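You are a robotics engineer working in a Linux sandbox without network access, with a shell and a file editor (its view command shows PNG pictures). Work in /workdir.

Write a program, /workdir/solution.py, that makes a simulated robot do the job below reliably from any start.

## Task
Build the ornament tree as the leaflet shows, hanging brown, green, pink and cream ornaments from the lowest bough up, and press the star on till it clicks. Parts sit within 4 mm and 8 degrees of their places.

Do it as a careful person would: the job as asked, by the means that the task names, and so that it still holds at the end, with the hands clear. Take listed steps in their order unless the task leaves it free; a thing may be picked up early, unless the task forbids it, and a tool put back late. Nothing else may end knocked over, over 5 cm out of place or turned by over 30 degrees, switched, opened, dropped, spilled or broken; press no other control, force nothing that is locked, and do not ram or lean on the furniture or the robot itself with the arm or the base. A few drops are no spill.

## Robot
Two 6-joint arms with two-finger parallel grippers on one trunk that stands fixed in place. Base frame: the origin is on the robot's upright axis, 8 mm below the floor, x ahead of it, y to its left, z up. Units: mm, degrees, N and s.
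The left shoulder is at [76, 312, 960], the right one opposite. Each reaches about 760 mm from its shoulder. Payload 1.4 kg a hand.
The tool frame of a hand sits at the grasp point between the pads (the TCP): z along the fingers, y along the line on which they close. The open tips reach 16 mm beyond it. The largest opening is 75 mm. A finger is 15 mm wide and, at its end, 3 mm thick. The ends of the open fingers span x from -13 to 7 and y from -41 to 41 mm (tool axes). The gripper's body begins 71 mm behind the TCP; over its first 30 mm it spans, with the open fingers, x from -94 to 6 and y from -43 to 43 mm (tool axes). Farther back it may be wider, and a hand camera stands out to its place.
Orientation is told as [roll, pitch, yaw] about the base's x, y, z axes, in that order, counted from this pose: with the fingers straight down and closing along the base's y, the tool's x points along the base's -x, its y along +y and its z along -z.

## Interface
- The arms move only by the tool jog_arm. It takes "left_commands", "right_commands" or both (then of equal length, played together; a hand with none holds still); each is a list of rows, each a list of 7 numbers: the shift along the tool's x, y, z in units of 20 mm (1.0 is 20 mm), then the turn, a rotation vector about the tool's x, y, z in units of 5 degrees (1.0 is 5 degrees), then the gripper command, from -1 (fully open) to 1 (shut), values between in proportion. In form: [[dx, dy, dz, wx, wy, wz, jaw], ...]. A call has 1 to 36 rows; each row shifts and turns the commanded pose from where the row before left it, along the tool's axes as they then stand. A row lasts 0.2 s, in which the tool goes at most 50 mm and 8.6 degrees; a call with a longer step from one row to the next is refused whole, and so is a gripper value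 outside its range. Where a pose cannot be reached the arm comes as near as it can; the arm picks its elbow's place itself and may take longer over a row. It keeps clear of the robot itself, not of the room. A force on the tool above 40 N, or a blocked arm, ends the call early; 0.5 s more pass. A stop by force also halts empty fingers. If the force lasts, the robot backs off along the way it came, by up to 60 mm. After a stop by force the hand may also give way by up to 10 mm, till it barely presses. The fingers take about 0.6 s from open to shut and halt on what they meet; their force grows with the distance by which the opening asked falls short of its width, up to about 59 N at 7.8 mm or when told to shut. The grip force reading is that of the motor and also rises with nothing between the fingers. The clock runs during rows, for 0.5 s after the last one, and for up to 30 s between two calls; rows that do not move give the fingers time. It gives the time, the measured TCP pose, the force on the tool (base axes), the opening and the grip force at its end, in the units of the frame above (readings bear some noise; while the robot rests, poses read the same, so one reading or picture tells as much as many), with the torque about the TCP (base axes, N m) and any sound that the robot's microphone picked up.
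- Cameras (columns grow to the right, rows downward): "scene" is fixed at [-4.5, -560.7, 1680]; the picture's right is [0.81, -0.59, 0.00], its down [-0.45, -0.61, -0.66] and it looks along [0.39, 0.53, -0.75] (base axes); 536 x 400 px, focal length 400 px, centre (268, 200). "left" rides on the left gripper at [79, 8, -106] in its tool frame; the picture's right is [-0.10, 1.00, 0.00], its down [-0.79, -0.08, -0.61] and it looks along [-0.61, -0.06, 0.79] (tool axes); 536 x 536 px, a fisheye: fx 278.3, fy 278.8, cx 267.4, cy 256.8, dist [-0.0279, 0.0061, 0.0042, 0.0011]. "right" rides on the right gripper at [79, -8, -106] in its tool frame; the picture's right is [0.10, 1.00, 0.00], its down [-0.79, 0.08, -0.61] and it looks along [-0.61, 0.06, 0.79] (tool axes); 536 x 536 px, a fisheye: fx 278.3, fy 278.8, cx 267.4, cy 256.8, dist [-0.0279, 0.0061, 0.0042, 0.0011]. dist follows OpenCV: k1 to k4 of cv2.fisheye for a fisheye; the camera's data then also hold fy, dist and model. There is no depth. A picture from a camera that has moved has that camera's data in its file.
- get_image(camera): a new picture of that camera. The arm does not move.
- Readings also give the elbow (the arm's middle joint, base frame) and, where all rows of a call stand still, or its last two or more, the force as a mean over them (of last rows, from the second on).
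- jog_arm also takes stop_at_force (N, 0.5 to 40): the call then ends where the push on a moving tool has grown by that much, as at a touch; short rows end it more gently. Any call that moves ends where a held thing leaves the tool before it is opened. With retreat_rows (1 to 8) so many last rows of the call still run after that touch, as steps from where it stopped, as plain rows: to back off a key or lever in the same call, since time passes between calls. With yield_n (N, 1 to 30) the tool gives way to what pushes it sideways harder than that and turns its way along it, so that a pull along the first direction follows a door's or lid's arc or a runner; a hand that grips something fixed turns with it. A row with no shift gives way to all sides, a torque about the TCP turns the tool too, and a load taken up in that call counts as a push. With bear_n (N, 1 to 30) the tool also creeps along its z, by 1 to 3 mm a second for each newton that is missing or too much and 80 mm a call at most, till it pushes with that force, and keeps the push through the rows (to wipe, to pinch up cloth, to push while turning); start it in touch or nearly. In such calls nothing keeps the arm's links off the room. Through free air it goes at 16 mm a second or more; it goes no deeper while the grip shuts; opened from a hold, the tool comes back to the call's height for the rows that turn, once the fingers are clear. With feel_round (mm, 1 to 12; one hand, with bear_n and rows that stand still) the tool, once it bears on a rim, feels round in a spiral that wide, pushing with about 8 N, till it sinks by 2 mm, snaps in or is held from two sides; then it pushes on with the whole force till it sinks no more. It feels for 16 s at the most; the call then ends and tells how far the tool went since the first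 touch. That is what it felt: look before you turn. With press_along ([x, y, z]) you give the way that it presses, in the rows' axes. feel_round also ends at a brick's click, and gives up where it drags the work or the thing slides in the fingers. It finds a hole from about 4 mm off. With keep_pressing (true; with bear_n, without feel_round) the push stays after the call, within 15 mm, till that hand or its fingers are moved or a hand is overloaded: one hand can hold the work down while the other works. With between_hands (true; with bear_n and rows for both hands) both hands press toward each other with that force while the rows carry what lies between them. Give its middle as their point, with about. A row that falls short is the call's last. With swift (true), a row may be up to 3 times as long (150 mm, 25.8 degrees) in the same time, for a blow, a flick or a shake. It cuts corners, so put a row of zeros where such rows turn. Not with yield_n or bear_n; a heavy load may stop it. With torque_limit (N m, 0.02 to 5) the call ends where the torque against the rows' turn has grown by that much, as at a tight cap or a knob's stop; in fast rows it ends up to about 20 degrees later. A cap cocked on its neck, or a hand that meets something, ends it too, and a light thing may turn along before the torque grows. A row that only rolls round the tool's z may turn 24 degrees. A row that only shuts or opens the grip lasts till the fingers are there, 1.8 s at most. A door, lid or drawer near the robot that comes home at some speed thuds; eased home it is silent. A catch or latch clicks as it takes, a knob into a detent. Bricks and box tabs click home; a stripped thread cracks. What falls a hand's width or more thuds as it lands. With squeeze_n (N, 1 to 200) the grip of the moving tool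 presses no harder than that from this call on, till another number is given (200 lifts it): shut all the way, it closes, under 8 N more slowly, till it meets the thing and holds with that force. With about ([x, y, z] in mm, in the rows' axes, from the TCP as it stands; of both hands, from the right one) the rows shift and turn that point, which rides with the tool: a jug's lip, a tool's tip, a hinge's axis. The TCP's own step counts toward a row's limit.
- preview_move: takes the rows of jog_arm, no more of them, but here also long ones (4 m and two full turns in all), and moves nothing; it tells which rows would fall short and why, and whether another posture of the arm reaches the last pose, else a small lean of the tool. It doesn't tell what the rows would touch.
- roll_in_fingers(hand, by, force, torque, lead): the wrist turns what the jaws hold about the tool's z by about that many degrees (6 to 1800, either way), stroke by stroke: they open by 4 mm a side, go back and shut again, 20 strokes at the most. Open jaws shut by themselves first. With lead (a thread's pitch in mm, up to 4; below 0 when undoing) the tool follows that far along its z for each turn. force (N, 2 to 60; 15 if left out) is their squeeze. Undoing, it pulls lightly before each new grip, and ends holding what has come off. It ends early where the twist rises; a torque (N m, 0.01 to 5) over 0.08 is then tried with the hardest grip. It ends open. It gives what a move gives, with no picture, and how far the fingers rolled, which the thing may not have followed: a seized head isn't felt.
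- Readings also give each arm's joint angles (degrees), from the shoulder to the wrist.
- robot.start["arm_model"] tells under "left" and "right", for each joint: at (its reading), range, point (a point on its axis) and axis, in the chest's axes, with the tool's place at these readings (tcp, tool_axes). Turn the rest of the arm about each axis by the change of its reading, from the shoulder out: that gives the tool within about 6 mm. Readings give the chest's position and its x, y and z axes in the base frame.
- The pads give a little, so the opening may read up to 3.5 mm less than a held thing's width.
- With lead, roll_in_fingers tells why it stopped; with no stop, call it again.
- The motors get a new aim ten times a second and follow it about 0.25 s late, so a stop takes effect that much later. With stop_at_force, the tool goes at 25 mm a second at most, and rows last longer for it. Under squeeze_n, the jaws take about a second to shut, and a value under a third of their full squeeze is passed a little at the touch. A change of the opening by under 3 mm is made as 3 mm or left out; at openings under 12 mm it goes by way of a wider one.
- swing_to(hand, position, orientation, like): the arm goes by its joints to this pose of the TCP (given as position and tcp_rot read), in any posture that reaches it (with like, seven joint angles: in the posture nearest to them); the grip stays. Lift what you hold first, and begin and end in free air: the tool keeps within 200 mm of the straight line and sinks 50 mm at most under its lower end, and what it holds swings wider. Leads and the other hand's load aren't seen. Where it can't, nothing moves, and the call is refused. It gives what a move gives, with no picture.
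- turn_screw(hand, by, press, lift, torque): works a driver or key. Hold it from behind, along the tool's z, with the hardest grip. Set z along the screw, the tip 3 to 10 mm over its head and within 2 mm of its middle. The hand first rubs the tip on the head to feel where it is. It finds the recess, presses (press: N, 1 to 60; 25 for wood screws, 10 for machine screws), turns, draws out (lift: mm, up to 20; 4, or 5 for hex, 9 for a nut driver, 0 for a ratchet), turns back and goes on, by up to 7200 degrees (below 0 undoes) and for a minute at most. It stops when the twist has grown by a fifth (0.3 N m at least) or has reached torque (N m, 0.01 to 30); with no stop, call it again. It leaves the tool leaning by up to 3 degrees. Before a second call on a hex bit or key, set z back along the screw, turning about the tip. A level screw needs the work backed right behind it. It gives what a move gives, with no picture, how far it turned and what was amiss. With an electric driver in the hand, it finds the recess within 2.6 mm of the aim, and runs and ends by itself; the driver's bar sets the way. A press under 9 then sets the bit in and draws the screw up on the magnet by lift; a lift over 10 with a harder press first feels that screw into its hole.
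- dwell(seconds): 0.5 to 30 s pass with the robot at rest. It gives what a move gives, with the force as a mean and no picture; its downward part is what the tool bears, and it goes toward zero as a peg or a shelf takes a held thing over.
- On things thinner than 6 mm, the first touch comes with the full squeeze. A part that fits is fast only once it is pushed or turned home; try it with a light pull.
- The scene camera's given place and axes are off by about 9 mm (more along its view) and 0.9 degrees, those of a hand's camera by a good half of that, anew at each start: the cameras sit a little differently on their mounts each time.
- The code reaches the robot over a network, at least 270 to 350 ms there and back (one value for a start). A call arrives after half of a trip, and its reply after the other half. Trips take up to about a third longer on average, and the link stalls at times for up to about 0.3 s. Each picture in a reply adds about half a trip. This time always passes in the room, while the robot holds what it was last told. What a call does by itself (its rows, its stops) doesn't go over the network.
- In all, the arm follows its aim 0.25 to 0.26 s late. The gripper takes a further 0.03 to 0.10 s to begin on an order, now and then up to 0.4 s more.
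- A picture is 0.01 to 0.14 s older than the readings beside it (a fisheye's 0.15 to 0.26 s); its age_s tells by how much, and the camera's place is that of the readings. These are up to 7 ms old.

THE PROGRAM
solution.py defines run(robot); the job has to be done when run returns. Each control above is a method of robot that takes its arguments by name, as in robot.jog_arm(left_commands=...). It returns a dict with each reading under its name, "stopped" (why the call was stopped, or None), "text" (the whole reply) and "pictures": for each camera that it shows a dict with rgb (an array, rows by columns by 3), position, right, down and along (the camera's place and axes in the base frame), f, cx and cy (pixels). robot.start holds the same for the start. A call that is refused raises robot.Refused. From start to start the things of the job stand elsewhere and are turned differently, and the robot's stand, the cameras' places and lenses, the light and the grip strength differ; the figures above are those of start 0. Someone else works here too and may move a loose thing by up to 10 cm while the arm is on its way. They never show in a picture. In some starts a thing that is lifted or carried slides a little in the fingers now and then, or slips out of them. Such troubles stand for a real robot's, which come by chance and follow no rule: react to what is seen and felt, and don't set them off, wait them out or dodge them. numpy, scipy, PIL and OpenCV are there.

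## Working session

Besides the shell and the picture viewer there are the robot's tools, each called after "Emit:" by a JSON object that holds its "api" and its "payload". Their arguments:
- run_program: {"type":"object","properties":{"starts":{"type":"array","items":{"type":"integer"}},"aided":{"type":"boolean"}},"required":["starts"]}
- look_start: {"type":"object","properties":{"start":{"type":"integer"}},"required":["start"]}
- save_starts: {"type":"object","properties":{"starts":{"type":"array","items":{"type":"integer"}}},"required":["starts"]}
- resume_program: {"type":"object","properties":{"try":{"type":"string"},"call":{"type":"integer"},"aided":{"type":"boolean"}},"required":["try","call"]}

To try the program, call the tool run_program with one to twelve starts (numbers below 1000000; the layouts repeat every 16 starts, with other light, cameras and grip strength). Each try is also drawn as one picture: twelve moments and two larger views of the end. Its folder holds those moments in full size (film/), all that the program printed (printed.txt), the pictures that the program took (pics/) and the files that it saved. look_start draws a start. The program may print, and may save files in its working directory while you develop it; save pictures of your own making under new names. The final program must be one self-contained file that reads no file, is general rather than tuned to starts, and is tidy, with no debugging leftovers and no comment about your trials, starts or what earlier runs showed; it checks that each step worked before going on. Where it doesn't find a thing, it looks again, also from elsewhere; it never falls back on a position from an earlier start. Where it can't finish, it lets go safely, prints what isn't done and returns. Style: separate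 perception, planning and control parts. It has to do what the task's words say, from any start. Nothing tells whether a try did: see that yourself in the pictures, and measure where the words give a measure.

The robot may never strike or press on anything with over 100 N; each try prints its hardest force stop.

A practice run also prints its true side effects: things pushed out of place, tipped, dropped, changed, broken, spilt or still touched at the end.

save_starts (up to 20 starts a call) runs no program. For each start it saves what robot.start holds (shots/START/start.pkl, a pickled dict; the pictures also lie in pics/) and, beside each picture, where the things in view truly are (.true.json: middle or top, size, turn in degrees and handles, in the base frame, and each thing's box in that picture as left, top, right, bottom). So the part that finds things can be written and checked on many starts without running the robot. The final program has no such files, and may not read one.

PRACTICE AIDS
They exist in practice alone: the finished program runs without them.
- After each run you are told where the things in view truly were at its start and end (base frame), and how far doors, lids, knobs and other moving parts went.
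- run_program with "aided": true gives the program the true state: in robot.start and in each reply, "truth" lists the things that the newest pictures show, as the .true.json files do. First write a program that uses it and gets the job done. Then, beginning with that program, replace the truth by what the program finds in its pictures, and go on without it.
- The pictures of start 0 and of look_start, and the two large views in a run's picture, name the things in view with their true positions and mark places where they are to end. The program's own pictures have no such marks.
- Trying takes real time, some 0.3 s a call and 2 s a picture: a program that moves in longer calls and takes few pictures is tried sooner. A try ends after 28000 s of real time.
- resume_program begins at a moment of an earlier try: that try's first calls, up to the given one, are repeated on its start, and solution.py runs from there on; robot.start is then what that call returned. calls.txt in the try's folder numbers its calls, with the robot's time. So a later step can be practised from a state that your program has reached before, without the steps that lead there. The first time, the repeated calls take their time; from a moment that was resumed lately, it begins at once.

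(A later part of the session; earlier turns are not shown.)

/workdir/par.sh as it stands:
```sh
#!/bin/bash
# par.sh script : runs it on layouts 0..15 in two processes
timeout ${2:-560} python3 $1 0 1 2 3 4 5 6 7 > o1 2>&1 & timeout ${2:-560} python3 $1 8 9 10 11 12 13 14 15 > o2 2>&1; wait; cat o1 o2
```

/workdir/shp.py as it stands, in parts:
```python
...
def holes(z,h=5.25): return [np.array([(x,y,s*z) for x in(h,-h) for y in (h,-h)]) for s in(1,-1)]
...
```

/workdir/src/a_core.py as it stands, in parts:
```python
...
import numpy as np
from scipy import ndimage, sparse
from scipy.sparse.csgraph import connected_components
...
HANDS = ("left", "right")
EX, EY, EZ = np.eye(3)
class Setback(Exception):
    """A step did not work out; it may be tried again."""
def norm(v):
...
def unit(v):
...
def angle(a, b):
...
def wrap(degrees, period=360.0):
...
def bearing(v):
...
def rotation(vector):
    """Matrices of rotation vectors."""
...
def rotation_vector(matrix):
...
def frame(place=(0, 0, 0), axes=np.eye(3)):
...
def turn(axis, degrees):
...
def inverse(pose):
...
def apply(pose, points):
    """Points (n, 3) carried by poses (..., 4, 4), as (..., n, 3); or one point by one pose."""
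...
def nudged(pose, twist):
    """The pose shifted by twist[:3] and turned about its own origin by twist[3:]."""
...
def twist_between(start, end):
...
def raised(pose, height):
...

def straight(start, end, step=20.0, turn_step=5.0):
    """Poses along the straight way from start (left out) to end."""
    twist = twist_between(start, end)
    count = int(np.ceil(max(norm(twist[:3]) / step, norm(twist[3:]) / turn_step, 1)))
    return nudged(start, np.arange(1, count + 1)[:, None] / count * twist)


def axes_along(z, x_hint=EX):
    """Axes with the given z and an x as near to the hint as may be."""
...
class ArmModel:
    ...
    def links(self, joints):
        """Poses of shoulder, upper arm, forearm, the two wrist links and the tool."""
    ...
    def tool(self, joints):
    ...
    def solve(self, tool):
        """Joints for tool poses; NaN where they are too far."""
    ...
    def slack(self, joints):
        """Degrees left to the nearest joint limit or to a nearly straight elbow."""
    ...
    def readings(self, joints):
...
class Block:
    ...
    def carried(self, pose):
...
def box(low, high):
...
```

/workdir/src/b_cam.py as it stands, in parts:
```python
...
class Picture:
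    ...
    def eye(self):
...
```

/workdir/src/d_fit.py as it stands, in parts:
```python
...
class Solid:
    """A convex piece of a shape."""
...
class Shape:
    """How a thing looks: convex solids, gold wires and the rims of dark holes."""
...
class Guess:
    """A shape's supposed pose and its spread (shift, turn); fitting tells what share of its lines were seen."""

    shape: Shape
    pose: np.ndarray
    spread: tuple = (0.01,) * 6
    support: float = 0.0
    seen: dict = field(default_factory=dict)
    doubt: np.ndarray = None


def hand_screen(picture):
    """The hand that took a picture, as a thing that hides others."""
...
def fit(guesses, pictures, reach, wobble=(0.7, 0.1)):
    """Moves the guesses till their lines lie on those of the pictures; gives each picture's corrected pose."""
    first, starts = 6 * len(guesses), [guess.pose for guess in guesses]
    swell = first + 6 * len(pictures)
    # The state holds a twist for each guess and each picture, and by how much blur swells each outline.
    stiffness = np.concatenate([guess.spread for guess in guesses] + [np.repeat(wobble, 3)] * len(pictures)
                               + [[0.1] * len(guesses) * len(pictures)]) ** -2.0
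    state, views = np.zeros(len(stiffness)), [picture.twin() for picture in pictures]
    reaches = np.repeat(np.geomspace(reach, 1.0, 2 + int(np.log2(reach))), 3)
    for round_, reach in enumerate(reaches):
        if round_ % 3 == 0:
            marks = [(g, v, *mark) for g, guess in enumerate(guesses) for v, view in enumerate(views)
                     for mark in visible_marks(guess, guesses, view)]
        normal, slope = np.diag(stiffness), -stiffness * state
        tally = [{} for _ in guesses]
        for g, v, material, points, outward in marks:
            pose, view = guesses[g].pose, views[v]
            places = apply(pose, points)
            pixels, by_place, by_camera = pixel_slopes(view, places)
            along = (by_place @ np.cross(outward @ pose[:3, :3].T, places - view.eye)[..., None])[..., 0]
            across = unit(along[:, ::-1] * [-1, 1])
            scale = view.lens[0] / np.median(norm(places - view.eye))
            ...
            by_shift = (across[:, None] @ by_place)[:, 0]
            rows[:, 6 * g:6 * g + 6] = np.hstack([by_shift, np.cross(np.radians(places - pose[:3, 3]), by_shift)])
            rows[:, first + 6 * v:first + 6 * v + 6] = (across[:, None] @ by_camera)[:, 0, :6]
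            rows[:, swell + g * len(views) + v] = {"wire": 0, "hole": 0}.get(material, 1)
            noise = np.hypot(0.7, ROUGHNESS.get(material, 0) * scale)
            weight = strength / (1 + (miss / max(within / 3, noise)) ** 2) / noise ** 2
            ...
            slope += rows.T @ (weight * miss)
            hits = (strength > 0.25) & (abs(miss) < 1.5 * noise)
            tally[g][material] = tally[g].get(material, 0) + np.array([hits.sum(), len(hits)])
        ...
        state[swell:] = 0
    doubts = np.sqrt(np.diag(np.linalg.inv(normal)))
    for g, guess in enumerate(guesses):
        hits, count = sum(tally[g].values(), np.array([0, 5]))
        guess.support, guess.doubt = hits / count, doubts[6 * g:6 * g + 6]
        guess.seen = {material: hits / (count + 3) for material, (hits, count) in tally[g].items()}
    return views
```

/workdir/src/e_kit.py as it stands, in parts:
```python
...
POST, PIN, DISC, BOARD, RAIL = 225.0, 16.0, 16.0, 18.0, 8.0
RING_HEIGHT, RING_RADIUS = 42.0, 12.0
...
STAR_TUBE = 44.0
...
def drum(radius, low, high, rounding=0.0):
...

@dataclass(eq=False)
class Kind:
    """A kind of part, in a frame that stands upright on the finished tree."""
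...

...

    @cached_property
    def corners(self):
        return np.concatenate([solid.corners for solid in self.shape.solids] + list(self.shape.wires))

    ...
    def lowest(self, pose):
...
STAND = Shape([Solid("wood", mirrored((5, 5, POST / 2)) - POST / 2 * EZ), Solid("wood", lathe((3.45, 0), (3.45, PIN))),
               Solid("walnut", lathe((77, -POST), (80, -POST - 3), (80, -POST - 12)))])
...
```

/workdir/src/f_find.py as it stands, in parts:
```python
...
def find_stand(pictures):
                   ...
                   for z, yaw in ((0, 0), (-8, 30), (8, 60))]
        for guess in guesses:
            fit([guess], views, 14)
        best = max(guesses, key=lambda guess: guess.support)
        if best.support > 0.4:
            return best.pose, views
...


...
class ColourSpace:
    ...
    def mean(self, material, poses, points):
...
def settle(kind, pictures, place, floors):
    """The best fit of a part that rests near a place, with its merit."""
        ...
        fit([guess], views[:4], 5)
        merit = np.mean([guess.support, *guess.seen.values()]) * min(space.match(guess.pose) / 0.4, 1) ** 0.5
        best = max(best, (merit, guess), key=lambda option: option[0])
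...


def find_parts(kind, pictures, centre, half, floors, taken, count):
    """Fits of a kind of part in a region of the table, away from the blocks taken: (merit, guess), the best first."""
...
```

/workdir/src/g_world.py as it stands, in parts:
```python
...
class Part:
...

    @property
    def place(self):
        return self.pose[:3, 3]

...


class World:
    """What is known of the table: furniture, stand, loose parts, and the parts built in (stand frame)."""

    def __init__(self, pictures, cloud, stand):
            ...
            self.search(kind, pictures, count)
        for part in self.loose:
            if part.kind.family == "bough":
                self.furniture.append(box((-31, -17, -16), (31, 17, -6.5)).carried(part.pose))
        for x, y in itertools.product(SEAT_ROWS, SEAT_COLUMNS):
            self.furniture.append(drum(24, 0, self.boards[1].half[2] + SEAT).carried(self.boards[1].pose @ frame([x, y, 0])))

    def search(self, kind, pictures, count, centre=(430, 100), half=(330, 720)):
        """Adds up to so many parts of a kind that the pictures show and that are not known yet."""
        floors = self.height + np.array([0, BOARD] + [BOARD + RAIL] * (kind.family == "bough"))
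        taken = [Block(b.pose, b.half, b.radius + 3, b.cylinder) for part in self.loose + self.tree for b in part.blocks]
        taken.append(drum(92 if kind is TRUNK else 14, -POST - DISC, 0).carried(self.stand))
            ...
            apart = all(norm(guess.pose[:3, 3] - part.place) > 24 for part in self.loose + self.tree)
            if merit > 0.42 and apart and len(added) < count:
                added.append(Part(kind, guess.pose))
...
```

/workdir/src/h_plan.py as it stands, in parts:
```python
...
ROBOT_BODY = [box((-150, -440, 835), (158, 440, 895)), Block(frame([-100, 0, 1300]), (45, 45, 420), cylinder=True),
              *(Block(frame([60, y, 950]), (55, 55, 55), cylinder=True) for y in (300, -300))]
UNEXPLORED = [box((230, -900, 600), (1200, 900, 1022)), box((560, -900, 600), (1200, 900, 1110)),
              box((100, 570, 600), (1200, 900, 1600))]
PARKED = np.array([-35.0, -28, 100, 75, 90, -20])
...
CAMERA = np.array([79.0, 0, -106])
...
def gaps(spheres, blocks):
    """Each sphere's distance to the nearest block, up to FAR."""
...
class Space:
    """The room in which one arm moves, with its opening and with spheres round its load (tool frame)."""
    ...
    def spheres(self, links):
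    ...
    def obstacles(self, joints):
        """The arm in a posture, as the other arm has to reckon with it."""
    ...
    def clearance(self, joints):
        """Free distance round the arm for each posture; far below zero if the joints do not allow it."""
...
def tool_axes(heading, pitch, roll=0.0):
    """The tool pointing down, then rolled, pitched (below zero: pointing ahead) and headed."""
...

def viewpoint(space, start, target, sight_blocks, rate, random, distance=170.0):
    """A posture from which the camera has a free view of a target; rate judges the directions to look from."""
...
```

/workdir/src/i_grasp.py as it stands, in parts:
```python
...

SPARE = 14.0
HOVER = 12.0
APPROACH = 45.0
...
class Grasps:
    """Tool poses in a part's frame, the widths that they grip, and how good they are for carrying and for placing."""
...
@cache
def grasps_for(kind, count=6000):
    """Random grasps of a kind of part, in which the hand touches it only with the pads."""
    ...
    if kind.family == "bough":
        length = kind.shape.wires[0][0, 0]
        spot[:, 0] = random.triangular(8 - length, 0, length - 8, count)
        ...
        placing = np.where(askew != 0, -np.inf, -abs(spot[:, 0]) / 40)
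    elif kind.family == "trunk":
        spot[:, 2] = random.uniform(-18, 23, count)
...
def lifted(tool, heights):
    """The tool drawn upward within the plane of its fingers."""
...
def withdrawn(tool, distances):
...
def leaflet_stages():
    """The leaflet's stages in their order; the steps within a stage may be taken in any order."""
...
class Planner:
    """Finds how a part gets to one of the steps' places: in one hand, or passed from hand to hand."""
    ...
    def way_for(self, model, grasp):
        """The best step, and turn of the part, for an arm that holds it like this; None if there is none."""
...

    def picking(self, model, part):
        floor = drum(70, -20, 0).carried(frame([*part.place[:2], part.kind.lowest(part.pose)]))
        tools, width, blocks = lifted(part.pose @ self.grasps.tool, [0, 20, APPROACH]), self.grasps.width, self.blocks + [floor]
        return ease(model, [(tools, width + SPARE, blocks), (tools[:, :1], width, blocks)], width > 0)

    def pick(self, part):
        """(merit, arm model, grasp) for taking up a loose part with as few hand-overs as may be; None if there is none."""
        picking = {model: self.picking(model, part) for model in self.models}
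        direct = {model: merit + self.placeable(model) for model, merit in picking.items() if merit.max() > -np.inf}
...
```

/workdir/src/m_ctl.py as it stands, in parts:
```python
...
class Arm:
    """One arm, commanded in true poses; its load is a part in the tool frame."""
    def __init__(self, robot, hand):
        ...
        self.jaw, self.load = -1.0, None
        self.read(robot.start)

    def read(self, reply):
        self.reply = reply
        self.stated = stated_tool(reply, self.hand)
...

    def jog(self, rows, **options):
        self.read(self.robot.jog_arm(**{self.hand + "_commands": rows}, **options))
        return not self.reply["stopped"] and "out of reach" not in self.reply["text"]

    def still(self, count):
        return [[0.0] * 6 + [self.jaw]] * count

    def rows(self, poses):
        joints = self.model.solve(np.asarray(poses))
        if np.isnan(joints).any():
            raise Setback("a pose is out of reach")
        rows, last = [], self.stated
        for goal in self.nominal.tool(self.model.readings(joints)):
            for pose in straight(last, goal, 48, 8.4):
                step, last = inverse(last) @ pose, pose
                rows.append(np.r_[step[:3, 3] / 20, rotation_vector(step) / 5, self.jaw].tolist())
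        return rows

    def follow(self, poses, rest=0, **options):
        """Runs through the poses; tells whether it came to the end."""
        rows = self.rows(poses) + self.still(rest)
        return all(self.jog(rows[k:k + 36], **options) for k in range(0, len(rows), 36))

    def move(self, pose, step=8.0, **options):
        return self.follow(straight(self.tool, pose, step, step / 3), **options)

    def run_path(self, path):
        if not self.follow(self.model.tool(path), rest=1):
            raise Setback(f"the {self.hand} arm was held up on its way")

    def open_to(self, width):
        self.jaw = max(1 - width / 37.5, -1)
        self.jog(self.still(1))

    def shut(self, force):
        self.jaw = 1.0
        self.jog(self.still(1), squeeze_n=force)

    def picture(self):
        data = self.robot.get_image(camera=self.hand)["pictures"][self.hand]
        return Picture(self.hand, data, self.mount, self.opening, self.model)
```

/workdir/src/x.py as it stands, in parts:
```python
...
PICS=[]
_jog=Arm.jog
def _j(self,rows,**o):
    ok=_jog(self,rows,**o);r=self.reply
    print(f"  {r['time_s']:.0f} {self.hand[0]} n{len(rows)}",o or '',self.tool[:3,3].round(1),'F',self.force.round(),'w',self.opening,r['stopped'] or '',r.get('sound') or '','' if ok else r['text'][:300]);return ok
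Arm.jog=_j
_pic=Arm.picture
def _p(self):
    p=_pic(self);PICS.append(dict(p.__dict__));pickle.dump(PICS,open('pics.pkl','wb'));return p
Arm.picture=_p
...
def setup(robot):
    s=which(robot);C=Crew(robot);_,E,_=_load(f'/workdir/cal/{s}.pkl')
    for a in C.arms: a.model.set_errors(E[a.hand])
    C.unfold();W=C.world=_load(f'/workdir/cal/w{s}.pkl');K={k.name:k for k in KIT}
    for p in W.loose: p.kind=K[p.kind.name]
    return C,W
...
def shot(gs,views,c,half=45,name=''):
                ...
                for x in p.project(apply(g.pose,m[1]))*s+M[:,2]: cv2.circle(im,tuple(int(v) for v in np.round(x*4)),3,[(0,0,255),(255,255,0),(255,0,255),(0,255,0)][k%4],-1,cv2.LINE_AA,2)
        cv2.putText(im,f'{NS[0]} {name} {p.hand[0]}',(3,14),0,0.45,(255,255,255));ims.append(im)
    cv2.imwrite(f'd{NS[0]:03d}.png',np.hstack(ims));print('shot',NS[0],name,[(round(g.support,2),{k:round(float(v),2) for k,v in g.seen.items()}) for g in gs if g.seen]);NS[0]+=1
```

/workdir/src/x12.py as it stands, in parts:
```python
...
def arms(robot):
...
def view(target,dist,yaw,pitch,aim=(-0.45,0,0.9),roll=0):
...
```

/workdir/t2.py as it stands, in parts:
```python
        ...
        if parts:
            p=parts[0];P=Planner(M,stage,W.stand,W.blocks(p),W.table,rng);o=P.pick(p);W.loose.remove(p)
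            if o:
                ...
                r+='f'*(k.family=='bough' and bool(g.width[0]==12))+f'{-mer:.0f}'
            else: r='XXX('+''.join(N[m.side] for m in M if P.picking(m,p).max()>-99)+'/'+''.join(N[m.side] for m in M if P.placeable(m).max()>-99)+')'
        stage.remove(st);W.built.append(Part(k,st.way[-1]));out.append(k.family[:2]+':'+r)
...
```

```bash
cd /workdir && python3 - <<'EOF'
p='src/i_grasp.py';s=open(p).read()
a=s.index("        length = kind.shape.wires");b=s.index('    elif kind.family == "trunk"')
s=s[:a]+'''        length, askew = kind.shape.wires[0][0, 0], ~flat & (random.random(count) < 0.55)
        spot[:, 0] = random.uniform(8 - length, length - 8, count) * np.where(askew, 1, random.random(count))
        spin = random.choice([0, 180], count)
        slant = askew * random.uniform(-60, 60, count) + flat * random.choice([-90, 90], count)
        across, lean = np.interp(abs(spot[:, 0]), [16, length], [25, 13]), np.radians(abs(slant))
        width = across * np.cos(lean) + 12 * np.sin(lean)
        # A slanted grip holds two opposite edges, of which one lies deeper between the fingers.
        stagger = askew * abs(across * np.sin(lean) - 12 * np.cos(lean))
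        depth = depth + 5 * ~flat - stagger / 2 * (lean > 0.2)
        carrying, placing = -abs(spot[:, 0]) / 80 - askew * (1 + stagger / 8), np.where(askew, -np.inf, -abs(spot[:, 0]) / 40)
'''+s[b:]
s=s.replace("SPARE = 14.0","SPARE = 11.0").replace("count=6000","count=10000")
s=s.replace('''        floor = drum(70, -20, 0).carried(frame([*part.place[:2], part.kind.lowest(part.pose)]))
        tools, width, blocks = lifted(part.pose @ self.grasps.tool, [0, 20, APPROACH]), self.grasps.width, self.blocks + [floor]
''','''        tools, width, blocks = lifted(part.pose @ self.grasps.tool, [0, 20, APPROACH]), self.grasps.width, self.blocks + bed
''').replace("def picking(self, model, part)","def picking(self, model, part, bed)").replace("def pick(self, part)","def pick(self, part, bed)").replace("self.picking(model, part)","self.picking(model, part, bed)")
open(p,'w').write(s)
p='src/g_world.py';s=open(p).read()
s=s.replace('''        for part in self.loose:
            if part.kind.family == "bough":
                self.furniture.append(box((-31, -17, -16), (31, 17, -6.5)).carried(part.pose))
''','')
s=s.replace('''    @property
    def tree(self):''','''    def bed(self, part):
        """What a loose part lies on, reckoned from the part itself."""
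        level = part.kind.lowest(part.pose)
        on_rails = part.kind.family == "bough" and level > self.height + BOARD + 3
        floor = drum(130 if on_rails else 60, -20, 0).carried(frame([*part.place[:2], level - on_rails * (RAIL + 2)]))
        return [floor] + [box((-31, -17, -14), (31, 17, -6)).carried(part.pose)] * bool(on_rails)

    @property
    def tree(self):''')
open(p,'w').write(s)
s=open('t2.py').read().replace("P.pick(p)","P.pick(p,W.bed(p))").replace("P.picking(m,p)","P.picking(m,p,W.bed(p))");open('t2.py','w').write(s)
EOF
./par.sh t2.py 570
```

```text
0 43 -66 tr:L1 bo:L3 or:RL3 or:L1 be:L2 bo:L3 or:RL2 or:RL4 be:R2 bo:L4 or:R2 or:L2 be:R2 bo:L4 or:L2 or:LRL4 st:LR3
0 30 24 tr:L1 bo:L3 or:RL3 or:L2 be:L2 bo:L3 or:L2 or:RL4 be:R2 bo:L4 or:L2 or:L2 be:R2 bo:L4 or:L2 or:R2 st:LR3
1 28 -18 tr:RL4 bo:LR7 or:RL3 or:XXX(LR/) be:R2 bo:LR4 or:R1 or:L3 be:R2 bo:L4 or:R2 or:RLR5 be:R1 bo:LR5 or:R2 or:XXX(R/LR) st:XXX(/LR)
1 29 72 tr:RL3 bo:LR7 or:RL3 or:R2 be:R2 bo:L4 or:R2 or:RLR5 be:R2 bo:LR4 or:R2 or:RLR5 be:R1 bo:LR5 or:R2 or:RLR5 st:XXX(/R)
2 36 3 tr:L1 bo:L3 or:L2 or:L2 be:RL4 bo:LR4 or:RL3 or:R1 be:L1 bo:L3 or:L2 or:L3 be:L2 bo:LR5 or:L2 or:L2 st:XXX(L/L)
2 35 -87 tr:L1 bo:LR4 or:L2 or:L2 be:RL3 bo:L4 or:LR4 or:L2 be:L1 bo:LR4 or:L2 or:L2 be:L2 bo:L4 or:L2 or:L3 st:LR3
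3 39 73 tr:RL3 bo:LR10 or:R2 or:L1 be:R1 bo:LR7 or:R2 or:RLR5 be:R1 bo:LR4 or:R2 or:XXX(R/LR) be:R1 bo:LR5 or:R2 or:XXX(R/R) st:XXX(/R)
3 36 -17 tr:RL3 bo:LR8 or:R2 or:RLR5 be:R1 bo:LR7 or:R2 or:L2 be:R1 bo:L4 or:R2 or:RLR5 be:R1 bo:LR5 or:R2 or:XXX(R/LR) st:XXX(/LR)
4 33 -3 tr:L1 bo:LR4 or:RL3 or:L2 be:RL3 bo:LR4 or:L2 or:RL3 be:L2 bo:L3 or:L2 or:L2 be:L1 bo:L4 or:L2 or:R3 st:XXX(L/L)
4 36 87 tr:L1 bo:LR5 or:RL3 or:L1 be:RL3 bo:LR4 or:L2 or:R4 be:L2 bo:L4 or:L2 or:L2 be:L1 bo:L3 or:L2 or:LRL4 st:LR3
5 33 6 tr:RL3 bo:L3 or:L1 or:L2 be:L2 bo:L4 or:L2 or:R2 be:R2 bo:L4 or:R2 or:L2 be:R2 bo:L4 or:L2 or:R2 st:LR3
5 36 -84 tr:RL3 bo:L4 or:L1 or:R1 be:L2 bo:L4 or:L2 or:L2 be:R2 bo:L4 or:R2 or:L2 be:R2 bo:L3 or:L2 or:LRL5 st:LR2
6 35 -67 tr:R1 bo:L3 or:RL3 or:R1 be:R2 bo:L4 or:L2 or:RL3 be:R1 bo:L4 or:L2 or:R2 be:L1 bo:L3 or:R2 or:L2 st:XXX(/LR)
6 38 23 tr:R1 bo:XXX(L/) or:RL3 or:LRL4 be:R2 bo:L3 or:L2 or:RL3 be:R1 bo:L4 or:L2 or:L2 be:L1 bo:L3 or:R2 or:L2 st:XXX(/LR)
7 29 -12 tr:L1 bo:L4 or:RL2 or:XXX(LR/) be:R2 bo:LR4 or:R2 or:L2 be:R2 bo:L3 or:R2 or:RLR5 be:L2 bo:LR5 or:R2 or:RL6 st:LR3
7 29 78 tr:L1 bo:LR4 or:RL3 or:R1 be:R2 bo:L3 or:L2 or:XXX(LR/) be:R2 bo:LR4 or:R2 or:L2 be:L2 bo:L4 or:R2 or:RLR5 st:LR3
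8 37 13 tr:none bo:LR4 or:RL4 or:XXX(LR/L) be:R2 bo:L4 or:L2 or:L2 be:L2 bo:L3 or:L2 or:L2 be:L1 bo:L4 or:R2 or:L2 st:LR3
8 32 -77 tr:none bo:L4 or:RL4 or:L2 be:R2 bo:LR4 or:L2 or:L2 be:L2 bo:L4 or:R2 or:L2 be:L1 bo:L3 or:R2 or:L2 st:LR3
9 29 -47 tr:R1 bo:L4 or:L1 or:R2 be:R1 bo:LR4 or:LR4 or:L2 be:R1 bo:L4 or:R2 or:R2 be:R1 bo:LR5 or:R2 or:L2 st:XXX(L/L)
9 29 43 tr:R1 bo:LR5 or:R1 or:L2 be:R1 bo:L3 or:RL3 or:R2 be:R1 bo:LR4 or:R2 or:L2 be:R1 bo:LR5 or:R2 or:R2 st:LR3
10 38 31 tr:L1 bo:L3 or:R2 or:L4 be:R2 bo:L3 or:RL3 or:L3 be:L2 bo:L3 or:L2 or:LRL5 be:R2 bo:L4 or:L2 or:R2 st:LR3
10 35 -59 tr:L1 bo:L3 or:L2 or:L3 be:R2 bo:L3 or:L2 or:L3 be:L2 bo:L3 or:L2 or:R2 be:R2 bo:L4 or:L2 or:LRL5 st:XXX(L/L)
11 46 69 tr:R1 bo:XXX(L/R) or:R2 or:L2 be:R1 bo:L4 or:R2 or:RL4 be:R1 bo:LR4 or:R2 or:L2 be:R1 bo:L4 or:RLR4 or:RLR4 st:LR2
11 37 -21 tr:R1 bo:LR6 or:R2 or:RLR5 be:R1 bo:LR4 or:R2 or:RL4 be:R1 bo:L4 or:R2 or:R4 be:R1 bo:LR5 or:R2 or:XXX(R/L) st:RL4
12 36 70 tr:RL3 bo:XXX(/LR) or:L2 or:L3 be:L2 bo:LR7 or:L1 or:XXX(LR/) be:RL4 bo:LR4 or:L2 or:R2 be:RL3 bo:L4 or:L2 or:RLR6 st:XXX(/R)
12 37 -20 tr:RL3 bo:XXX(/LR) or:L2 or:XXX(LR/) be:L2 bo:LR7 or:R1 or:L3 be:RL3 bo:L3 or:L2 or:XXX(LR/) be:RL4 bo:LR5 or:L2 or:R2 st:XXX(/L)
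13 37 -44 tr:L1 bo:L4 or:RLR5 or:L1 be:R2 bo:L4 or:L1 or:RL4 be:R2 bo:L3 or:L2 or:R2 be:L2 bo:L4 or:R2 or:L2 st:XXX(/L)
13 32 46 tr:L1 bo:L4 or:LR4 or:L2 be:R2 bo:L3 or:L1 or:RL3 be:R2 bo:L4 or:R2 or:L2 be:L2 bo:L4 or:R2 or:L2 st:XXX(/R)
14 43 25 tr:L1 bo:L4 or:RL3 or:XXX(/LR) be:R2 bo:L3 or:RL4 or:L2 be:R2 bo:L4 or:L2 or:LRL4 be:L1 bo:L4 or:L2 or:R2 st:LR4
14 42 -65 tr:L1 bo:L3 or:RL3 or:XXX(/LR) be:R2 bo:L3 or:RL3 or:L2 be:R2 bo:L3 or:L2 or:R2 be:L1 bo:L4 or:L2 or:LRL4 st:LR4
15 34 10 tr:RL3 bo:L3 or:L1 or:L2 be:R2 bo:L3 or:L2 or:LR3 be:R2 bo:L3 or:L2 or:LRL5 be:L2 bo:L4 or:L2 or:R2 st:LR2
```

```bash
cd /workdir
python3 - <<'EOF'
p='src/d_fit.py';s=open(p).read()
s=s.replace('''    """A shape's supposed pose and its spread (shift, turn); fitting tells what share of its lines were seen."""
''','''    """A shape's supposed pose and its spread (shift, turn) along some axes; fitting tells what share of its lines were seen."""
''').replace('''    support: float = 0.0
    seen: dict = field(default_factory=dict)
    doubt: np.ndarray = None
''','''    axes: np.ndarray = field(default_factory=lambda: np.eye(3))
    support: float = 0.0
    seen: dict = field(default_factory=dict)

    @property
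    def merit(self):
        return np.mean([self.support, *self.seen.values()])
''')
s=s.replace('''    stiffness = np.concatenate([guess.spread for guess in guesses] + [np.repeat(wobble, 3)] * len(pictures)
                               + [[0.1] * len(guesses) * len(pictures)]) ** -2.0
''','''    stiffness = np.diag(np.concatenate([guess.spread for guess in guesses] + [np.repeat(wobble, 3)] * len(pictures)
                                       + [[0.1] * len(guesses) * len(pictures)]) ** -2.0)
    axes = linalg.block_diag(*(guess.axes for guess in guesses for _ in range(2)))
    stiffness[:first, :first] = axes @ stiffness[:first, :first] @ axes.T
''').replace("normal, slope = np.diag(stiffness), -stiffness * state","normal, slope = stiffness.copy(), -stiffness @ state")
s=s.replace("hits = (strength > 0.25) & (abs(miss) < 1.5 * noise)","hits = (strength > 0.25) * np.exp(-0.3 * (miss / noise) ** 2)")
s=s.replace("    doubts = np.sqrt(np.diag(np.linalg.inv(normal)))\n","").replace("guess.support, guess.doubt = hits / count, doubts[6 * g:6 * g + 6]","guess.support = hits / count")
s+='''def best_fit(rivals, pictures, reach, wobble=(0.7, 0.1), screens=()):
    """The one of several guesses at the same thing that fits best."""
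    for guess in rivals:
        fit([guess, *screens], pictures, reach, wobble)
    return max(rivals, key=lambda guess: guess.merit)


'''
open(p,'w').write(s)
p='src/a_core.py';s=open(p).read()
s=s.replace("from scipy import ndimage, sparse","from scipy import linalg, ndimage, sparse")
s=s.replace('''def straight(''','''def upright(pose):
    """The pose with its z made vertical, by the shorter way."""
    return frame(pose[:3, 3], axes_along(EZ * np.sign(pose[2, 2]), pose[:3, 0]))


def straight(''')
open(p,'w').write(s)
p='src/f_find.py';s=open(p).read()
s=s.replace('''        for guess in guesses:
            fit([guess], views, 14)
        best = max(guesses, key=lambda guess: guess.support)
''','''        best = best_fit(guesses, views, 14)
''').replace("np.mean([guess.support, *guess.seen.values()])","guess.merit")
open(p,'w').write(s)
p='src/e_kit.py';s=open(p).read()
s=s.replace('''    @cached_property
    def corners(self):''','''    @property
    def lookalikes(self):
        """Turns that leave the outline much the same."""
        if self.family == "bough":
            return turn(EX, [0, 90, 180, 270])
        return turn(EZ, {"ornament": [0, 45, 90, -45], "star": [0]}.get(self.family, [0, 30, -30]))

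    @cached_property
    def corners(self):''')
open(p,'w').write(s)
p='src/g_world.py';s=open(p).read()
s=s.replace('''        floors = self.height + np.array([0, BOARD] + [BOARD + RAIL] * (kind.family == "bough"))
''','').replace("half, floors, taken","half, self.floors(kind), taken")
s=s.replace('''    def search(''','''    def floors(self, kind):
        return self.height + np.array([0, BOARD] + [BOARD + RAIL] * (kind.family == "bough"))

    def search(''')
s=s.replace('''    def bed(self''','''    def examine(self, part, pictures):
        """Takes a loose part's pose from close pictures; tells whether it is still there."""
        kind = part.kind
        _, found = settle(kind, pictures, part.place, self.floors(kind))
        starts = [part.pose] + ([found.pose] if found else [])
        best = best_fit([Guess(kind.shape, start @ twin, (5, 5, 4, 8, 8, 15)) for start in starts for twin in kind.lookalikes],
                        pictures, 5)
        if best.merit > SEEN:
            part.pose = upright(best.pose) if abs(best.pose[2, 2]) > 0.995 else best.pose
        return best.merit > SEEN

    def square_up(self, pictures):
        """Takes the turn of the square post from close pictures."""
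        rivals = [Guess(STAND, self.stand @ turn(EZ, yaw), (4, 4, 4, 0.5, 0.5, 20)) for yaw in (0, 22, 45, -22)]
        self.stand = upright(best_fit(rivals, pictures, 5, BETWEEN_ARMS).pose)

    def tree_guess(self, without=None):
        solids, wires = list(STAND.solids), []
        for part in self.built:
            if part is not without:
                hangs = part.kind.family == "ornament"
                solids += [Solid("" if hangs else s.material, apply(part.pose, s.corners)) for s in part.kind.shape.solids]
                wires += [apply(part.pose, wire) for wire in part.kind.shape.wires if not hangs]
        return Guess(Shape(solids, wires), self.stand, (4, 4, 3, 0.4, 0.4, 1.5))

    def bed(self''')
s=s.replace("@dataclass(eq=False)\nclass Part","SEEN = 0.42\nBETWEEN_ARMS = (1.5, 0.3)\n\n\n@dataclass(eq=False)\nclass Part").replace("merit > 0.42","merit > SEEN")
s=s.replace('''class World:''','''def fit_load(load, pictures, others=(), unsure=False):
    """Fits a held part, with other guesses, to pictures of which the first is the holding hand's.

    Gives the part's merit, and for each picture the correction that carries fitted poses into its arm's reckoning.
    """
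    own, hand = pictures[0], hand_screen(pictures[0])
    spread = (4, 1, 4, 12, 12, 12) if unsure else (3, 1, 3, 3, 6, 3)
    twins = load.kind.lookalikes[:None if unsure and load.kind.family != "bough" else 1]
    rivals = [Guess(load.kind.shape, own.tool @ load.pose @ twin, spread, own.tool[:3, :3]) for twin in twins]
    held = best_fit(rivals, pictures, 8, BETWEEN_ARMS, [hand]) if unsure else rivals[0]
    views = fit([held, *others, hand], pictures, 6, BETWEEN_ARMS)
    if held.merit > SEEN:
        load.pose = inverse(views[0].tool) @ held.pose
    return held, [picture.tool @ inverse(view.tool) for picture, view in zip(pictures, views)]


class World:''')
open(p,'w').write(s)

p='src/h_plan.py';s=open(p).read()
a=s.index("def viewpoint")
s=s[:a]+'''def in_sight(points, eyes, blocks):
    """The share of the points that each eye can see past the blocks."""
    toward = eyes[:, None, None] - points[:, None]
    line = points[:, None] + toward * np.geomspace(0.04, 0.9, 22)[:, None]
    return (gaps(np.concatenate([line, np.full(line.shape[:-1] + (1,), 2.5)], -1), blocks).min(-1) > 0).mean(-1)


def viewpoint(space, start, points, screens, rate, random, distance):
    """A posture from which the camera sees the points past the screens; rate judges the directions to look from."""
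    count, model, target = 6000, space.model, points.mean(0)
    heading = bearing(target - model.base[:3, 3]) + random.normal(0, 12, count)
    pitch, roll, spin = random.uniform([-125, -85, -110], [20, 85, 110], (count, 3)).T
    rays = rotation(random.uniform([-18, -18, 0], [18, 0, 0], (count, 3))) @ EZ
    away = distance + random.exponential(45, count)
    tools = frame(target) @ tool_axes(heading, pitch, roll) @ turn(EZ, spin) @ frame(-CAMERA - away[:, None] * rays)
    joints, eyes = model.solve(tools), apply(tools, CAMERA)
    merit = rate(unit(eyes - target)) - away / 120 - np.nan_to_num(norm(joints - start)) / 250
    order = np.argsort(-merit)
    best = (-np.inf, None)
    for batch in np.array_split(order[model.slack(joints[order]) > 3], 16):
        if not len(batch) or merit[batch[0]] < best[0]:
            break
        batch = batch[space.clearance(joints[batch]) > 18]
        if len(batch):
            total = merit[batch] + 5 * (in_sight(points, eyes[batch], screens) - 1)
            best = max(best, (total.max(), batch[total.argmax()]))
    if best[1] is None:
        raise Setback("found no place to look from")
    return joints[best[1]]


'''
open(p,'w').write(s)

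p='src/m_ctl.py';s=open(p).read()
s=s.replace('''        self.read(robot.start)
''','''        self.read(robot.start)
        # The pose last commanded, and the twist by which it leads the tool when nothing touches.
        self.aim, self.lead = self.stated, np.zeros(6)
''')
a=s.index("    def jog(");b=s.index("    def open_to")
s=s[:a]+'''    def jog(self, rows, **options):
        """One call; tells whether it ran to its end."""
        self.read(self.robot.jog_arm(**{self.hand + "_commands": rows}, **options))
        through = not self.reply["stopped"] and "out of reach" not in self.reply["text"]
        for row in np.array(rows):
            self.aim = self.aim @ frame(20 * row[:3], rotation(5 * row[3:6])) if through else self.stated
        if self.load and (self.opening < 4 or "left the tool" in self.reply["text"]):
            kind, self.load = self.load.kind, None
            raise Setback(f"the {kind.name} slipped out of the {self.hand} hand")
        return through

    def still(self, count):
        return [[0.0] * 6 + [self.jaw]] * count

    def rows(self, poses):
        joints = self.model.solve(np.asarray(poses))
        if np.isnan(joints).any():
            raise Setback("a pose is out of reach")
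        rows, last = [], self.aim
        for goal in nudged(self.nominal.tool(self.model.readings(joints)), self.lead):
            for pose in straight(last, goal, 48, 8.4):
                step, last = inverse(last) @ pose, pose
                rows.append(np.r_[step[:3, 3] / 20, rotation_vector(step) / 5, self.jaw].tolist())
        return rows

    def follow(self, poses, rest=0, touching=False, **options):
        if not touching:
            self.lead = twist_between(self.stated, self.aim)
        rows = self.rows(poses) + self.still(rest)
        if not all(self.jog(rows[k:k + 36], **options) for k in range(0, len(rows), 36)):
            raise Setback(f"the {self.hand} arm was held up on its way")

    def move(self, *poses, step=8.0, **options):
        legs = itertools.pairwise([self.tool, *poses])
        self.follow(np.concatenate([straight(start, end, step, step / 2) for start, end in legs]), **options)

    def reach(self, *poses, step=8.0):
        """Moves through free air and makes up for what the soft joints fall short by."""
        self.move(*poses, step=step)
        for _ in range(2):
            if 1 < norm(twist_between(self.tool, poses[-1])) < 6:
                self.move(poses[-1])

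'''+s[b:]
open(p,'w').write(s)
EOF
cat > src/n_crew.py <<'EOF'
class Crew:
    """Both arms, moving and looking clear of each other and of all that is known."""

    def __init__(self, robot):
        self.arms = [Arm(robot, hand) for hand in HANDS]
        self.random = np.random.default_rng(0)
        self.world = None

    def other(self, arm):
        return self.arms[arm is self.arms[0]]

    def blocks(self, without=None):
        return self.world.blocks(without) if self.world else ROBOT_BODY + UNEXPLORED

    def make_room(self, arm, postures):
        """Parks the other arm if it is idle and stands near any of these postures."""
        other = self.other(arm)
        if not other.load and gaps(arm.space([]).spheres(arm.model.links(postures)), other.obstacles).min() < 16:
            self.travel(other, PARKED)

    def travel(self, arm, joints):
        if abs(arm.joints - joints).max() > 0.2:
            path = arm.space(self.blocks() + self.other(arm).obstacles).path(arm.joints, joints)
            arm.follow(arm.model.tool(path), rest=1)

    def go(self, arm, joints):
        self.make_room(arm, np.linspace(arm.joints, joints, 12)[2:])
        self.travel(arm, joints)

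    def unfold(self):
        for arm in self.arms:
            arm.move(frame([*arm.tool[:2, 3], 1065]) @ tool_axes(0, -25), step=16)
        for arm in self.arms:
            self.travel(arm, PARKED)

    def look(self, arm, points, rate, without=None, distance=160.0):
        """A picture of some points, from a direction that rate likes."""
        other = self.other(arm)
        space = arm.space(self.blocks() + (other.obstacles if other.load else []))
        screens = self.blocks(without) + (Space(other.model, [], other.opening).obstacles(other.joints) if other.load else [])
        self.go(arm, viewpoint(space, arm.joints, points, screens, rate, self.random, distance))
        return arm.picture()


EOF
cat > src/p_job.py <<'EOF'
# =============================================================================
# The job
# =============================================================================

SQUEEZE = {"trunk": 30, "bead": 30, "bough": 45, "ornament": 4, "star": 200}


def telling_points(part):
    """The points of a part that tell most about how it is turned."""
    if part.kind.family == "ornament":
        return apply(part.pose, part.kind.shape.wires[0][:-1:8])
    if part.kind.family == "star":
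        return apply(part.pose, np.array([[0, 0, -STAR_TUBE], [0, 0, -30], [15, 0, 0], [-15, 0, 0]]))
    return apply(part.pose, part.kind.shape.holes[int(part.pose[2, 2] < 0)])


class Builder(Crew):
    def study_post(self):
        points, bearings, pictures = apply(self.world.stand, np.array([[0, 0, 0], [0, 0, -50]])), [], []
        arm = min(self.arms, key=lambda arm: norm(arm.model.base[:3, 3] - points[0]))

        def novelty(toward):
            return np.min([abs(wrap(bearing(toward) - seen, 90)) for seen in bearings] + [22 + 0 * toward[:, 0]], 0) / 8 - abs(toward[:, 2] - 0.35)

        for _ in range(4):
            pictures.append(self.look(arm, points, novelty, distance=140))
            bearings.append(bearing(pictures[-1].eye - points[0]))
        self.world.square_up(pictures)

    def planner(self, steps, without=None):
        world = self.world
        return Planner([arm.model for arm in self.arms], steps, world.stand, world.blocks(without), world.table, self.random)

    def examine(self, part):
        arm = min(self.arms, key=lambda arm: norm(arm.model.base[:3, 3] - part.place))
        points = np.vstack([telling_points(part), [part.place] * 2])
        first = self.look(arm, points, lambda toward: -abs(angle(toward, EZ) - 20) / 15, part)
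        seen = first.eye - part.place
        second = self.look(arm, points, lambda toward: -abs(angle(toward, seen) - 45) / 12 + toward[:, 2], part)
        return self.world.examine(part, [first, second])

    def grip(self, arm, kind, pose, grasp):
        arm.shut(SQUEEZE[kind.family])
        if not 0.55 * grasp.width[0] < arm.opening < grasp.width[0] + 6:
            arm.open_to(grasp.width[0] + SPARE)
            arm.move(withdrawn(arm.tool, [APPROACH])[0])
            raise Setback(f"the {arm.hand} hand missed the {kind.name}")
        arm.load = Part(kind, inverse(grasp.tool[0]))

    def take(self, arm, part, grasp):
        arm.open_to(grasp.width[0] + SPARE)
        self.go(arm, arm.model.solve(lifted(part.pose @ grasp.tool[0], [APPROACH])[0]))
        guess = best_fit([Guess(part.kind.shape, part.pose, (2.5, 2.5, 1, 0.5, 0.5, 1))], [arm.picture()], 5, (0.01, 0.01))
        if guess.support < SEEN:
            raise Setback(f"the {part.kind.name} is no longer where it was")
        arm.reach(*lifted(guess.pose @ grasp.tool[0], [30, 0]))
        self.grip(arm, part.kind, guess.pose, grasp)
        self.world.loose.remove(part)
        arm.move(raised(arm.tool, 12), lifted(arm.tool, [APPROACH])[0], touching=True)

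    def let_go(self, arm):
        arm.load = None
        arm.open_to(arm.opening + SPARE + 3)
        arm.move(withdrawn(arm.tool, [APPROACH])[0], touching=True)

    def side_view(self, arm, points):
        """The other hand's picture of a held part, across the holding hand's view of it."""
        held = Part(arm.load.kind, arm.tool @ arm.load.pose)
        own, axis = unit(apply(arm.tool, CAMERA) - held.place), held.pose[:3, 2] * np.sign(held.pose[2, 2])
        steep = {"trunk": 0.8, "bead": 0.8, "bough": 0.6}.get(held.kind.family, 0.35)
        return self.look(self.other(arm), np.vstack([telling_points(held), *points]),
                         lambda toward: -2 * (toward @ own) ** 2 - 12 * (toward @ axis - steep) ** 2 * steep)

    def hand_over(self, giver, meeting):
        taker, load, grasp = self.other(giver), giver.load, meeting.grasp
        self.go(giver, meeting.joints)
        taker.open_to(grasp.width[0] + SPARE)
        self.go(taker, taker.model.solve(withdrawn(giver.tool @ load.pose @ grasp.tool[0], [APPROACH])[0]))
        held, (_, correction) = fit_load(load, [giver.picture(), taker.picture()])
        taker.reach(*withdrawn(correction @ held.pose @ grasp.tool[0], [35, 0]))
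        self.grip(taker, load.kind, correction @ held.pose, grasp)
        self.let_go(giver)

    def aim_at(self, arm, step, alike, side, unsure=False):
        """The tool's poses along a step's way, from pictures that show both the held part and the tree."""
        world = self.world
        limb = next(part for part in world.built[::-1] if part.kind.family == "bough") if step.kind.family == "ornament" else None
        tree = world.tree_guess(limb)
        target = Guess(limb.kind.shape, world.stand @ limb.pose, (3, 3, 3, 1, 1.5, 2)) if limb else tree
        held, (correction, _) = fit_load(arm.load, [arm.picture(), side], [tree, target][:1 + bool(limb)], unsure)
        if min(held.support, target.support) < SEEN:
            raise Setback(f"the {step.kind.name} and the tree are not both to be seen")
        world.stand = upright(correction @ tree.pose)
        stand = correction @ target.pose @ (inverse(limb.pose) if limb else frame())
        return stand @ step.way @ alike @ inverse(arm.load.pose)

    def thread(self, arm, step, alike, tools):
        helper = self.other(arm)
        arm.reach(raised(tools[1], PIN + 3), step=4)
        arm.move(raised(tools[1], 5), step=4)
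        arm.move(raised(tools[1], -9), step=2.5, touching=True)
        tools = self.aim_at(arm, step, alike, helper.picture())
        print('ENTRY', twist_between(tools[1], arm.tool))
        if arm.tool[2, 3] > tools[1][2, 3] - 4:
            arm.move(raised(arm.tool, PIN + HOVER), touching=True)
            raise Setback(f"the {step.kind.name} did not go onto the post")
        self.make_room(arm, arm.model.solve(straight(tools[1], tools[2])))
        arm.move(raised(tools[2], -1), touching=True)
        print('SEAT', twist_between(tools[2], arm.tool))

    def hang(self, arm, step, alike, tools):
        arm.move(tools[1], step=5)
        arm.move(raised(tools[2], 1), step=3)
        print('SEAT', twist_between(tools[2], arm.tool))

    def press_on(self, arm, step, alike, tools):
        arm.reach(raised(tools[1], 3), step=4)
        for depth in (8, 0, -8, -16, -24, -32):
            arm.move(raised(tools[2], depth), step=3, touching=True)
            print('PRESS', depth, twist_between(tools[2], arm.tool))
            if "click" in arm.reply["text"]:
                print(arm.reply["text"], arm.reply.keys())
                break
        self.aim_at(arm, step, alike, self.other(arm).picture())
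        arm.move(raised(tools[2], arm.tool[2, 3] - tools[2][2, 3]), touching=True)

    def held_grasp(self, arm):
        return Grasps(inverse(arm.load.pose)[None], np.array([arm.opening]), np.zeros(1), arm.placing)

    def fetch(self, steps):
        parts = [part for part in self.world.loose if part.kind is steps[0].kind]
        part = min(parts, key=lambda part: norm(part.place - self.world.stand[:3, 3]))
        if not self.examine(part):
            raise Setback(f"the {part.kind.name} is no longer where it was")
        merit, model, grasp = self.planner(steps, part).pick(part, self.world.bed(part))
        arm = self.arms[model.side < 0]
        print('PICK', arm.hand, merit, grasp.tool[0, :3, 3], grasp.tool[0, :3, 1], grasp.tool[0, :3, 2], grasp.width)
        self.take(arm, part, grasp)
        arm.placing = grasp.placing

    def deliver(self, steps):
        planner = self.planner(steps)
        for _ in range(5):
            arm = next(arm for arm in self.arms if arm.load)
            choice = planner.way_for(arm.model, self.held_grasp(arm))
            if not choice:
                fit_load(arm.load, [arm.picture()])
                meeting = planner.meeting(arm.model, self.held_grasp(arm))
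                if not meeting:
                    raise Setback(f"found no way to place the {arm.load.kind.name}")
                g = meeting.grasp
                print('PASS', meeting.merit, g.tool[0, :3, 3], g.tool[0, :3, 1], g.tool[0, :3, 2], g.width)
                self.hand_over(arm, meeting)
                self.other(arm).placing = meeting.grasp.placing
                continue
            step, alike = choice
            way = self.world.stand @ step.way @ alike
            self.go(arm, arm.model.solve(way[0] @ inverse(arm.load.pose)))
            goal = apply(way[1], RING_HEIGHT * EZ + 8 * EZ) if step.kind.family == "ornament" else apply(self.world.stand, (PIN + 6) * EZ)
            self.aim_at(arm, step, alike, self.side_view(arm, [goal, goal]), unsure=True)
            choice = planner.way_for(arm.model, self.held_grasp(arm))
            if not choice:
                continue
            step, alike = choice
            hover = self.world.stand @ step.way[0] @ alike @ inverse(arm.load.pose)
            print('HOVER', twist_between(arm.tool, hover))
            if norm(twist_between(arm.tool, hover)) > 12:
                continue
            arm.move(hover, rest=1)
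            tools = self.aim_at(arm, step, alike, self.other(arm).picture())
            print('HOVER', twist_between(arm.tool, tools[0]))
            {"ornament": self.hang, "star": self.press_on}.get(step.kind.family, self.thread)(arm, step, alike, tools)
            self.let_go(arm)
            self.world.built.append(Part(step.kind, step.way[-1]))
            steps.remove(step)
            return
        raise Setback("too many")


EOF
python3 - <<'EOF'
p='src/x.py';s=open(p).read()
s=s.replace("""    ok=_jog(self,rows,**o);r=self.reply
    print(f"  {r['time_s']:.0f} {self.hand[0]} n{len(rows)}",o or '',self.tool[:3,3].round(1),'F',self.force.round(),'w',self.opening,r['stopped'] or '',r.get('sound') or '','' if ok else r['text'][:300]);return ok
""","""    try: return _jog(self,rows,**o)
    finally:
        r=self.reply;odd=[l for l in r['text'].splitlines() if l.strip() and not l.startswith(('left_','right_','chest','time_s','left joints','right joints'))]
        JOGS.append((self.hand,self.aim,self.stated,self.force,r[self.hand+'_torque']))
        print(f"{'!!' if odd else '  '}{r['time_s']:.0f} {self.hand[0]} n{len(rows)}",o or '',self.tool[:3,3].round(1),'lead',twist_between(self.stated,self.aim).round(1),'F',self.force.round(),'w',self.opening,' '.join(odd)[:300])
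""").replace("PICS=[]","PICS=[];JOGS=[]").replace("PICS.append(dict(p.__dict__));pickle.dump(PICS,open('pics.pkl','wb'));return p","p.n=len(PICS);PICS.append(0);pickle.dump([p.__dict__],open(f'p{p.n}.pkl','wb'));return p")
s=s.replace("    for p in W.loose: p.kind","    W.furniture[8:len(W.furniture)-8]=[]\n    for p in W.loose: p.kind").replace("C=Crew(robot)","C=Builder(robot)")
s=s.replace("{name} {p.hand[0]}'","{name} {p.hand[0]}{p.n}'").replace("[(round(g.support,2),{k:round(float(v),2) for k,v in g.seen.items()}) for g in gs if g.seen]","' | '.join(f'{g.support:.2f} '+' '.join(f'{k}{v:.2f}' for k,v in g.seen.items()) for g in gs if g.seen)")
s+='''_fit=fit;LAST={}
def fit(gs,ps,*a,**k):
    v=_fit(gs,ps,*a,**k);f=sys._getframe(1).f_code.co_name
    if f=='fit_load': shot(gs,v,gs[0].pose[:3,3],55,sys._getframe(2).f_code.co_name)
    elif f=='best_fit': LAST[id(gs[0])]=v
    return v
_bf=best_fit
def best_fit(r,ps,*a,**k):
    LAST.clear();p0=r[0].pose;g=_bf(r,ps,*a,**k);f=sys._getframe(1).f_code.co_name
    if f not in('fit_load','find_stand'): shot([g],LAST[id(g)],g.pose[:3,3],55,f)
    print('   rivals',np.array([x.merit for x in r]),twist_between(p0,g.pose).round(1));return g
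_fl=fit_load
def fit_load(load,*a,**k):
    p0=load.pose;r=_fl(load,*a,**k);print('   inhand',twist_between(p0,load.pose).round(1));return r
'''
open(p,'w').write(s)
EOF
cat > src/e7.py <<'EOF'
def run(robot):
    C,W=setup(robot);C.study_post();ty=[t for t in robot.start['truth'] if 'stand' in t['name']][0]['yaw'];print('yaw error',wrap(bearing(W.stand[:3,0])-ty,90))
    try:
      for stage in leaflet_stages():
        for attempt in range(4):
            if not stage: break
            k=stage[0].kind;print('=====',k.name,C.arms[0].reply['time_s'],round(time.process_time()))
            try:
                if not any(a.load for a in C.arms): C.fetch(stage)
                C.deliver(stage)
            except Setback as e: print('SETBACK',e)
            T=robot.get_image(camera='scene')['truth'];st=[t for t in T if 'stand' in t['name']]
            if st: print('TRUE',st[0]['centre'],st[0]['yaw'],[(np.subtract(t['centre'],st[0]['centre']).tolist(),round(wrap(t['yaw']-st[0]['yaw'],90)),t['tilt']) for t in T if all(w in t['name'].split() for w in k.name.split())])
        if stage: return
    finally: pickle.dump(JOGS,open('jogs.pkl','wb'))
EOF
./mk.sh 2400 src/[a-z]_*.py src/x.py src/e7.py
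```

```text
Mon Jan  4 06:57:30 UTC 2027
```

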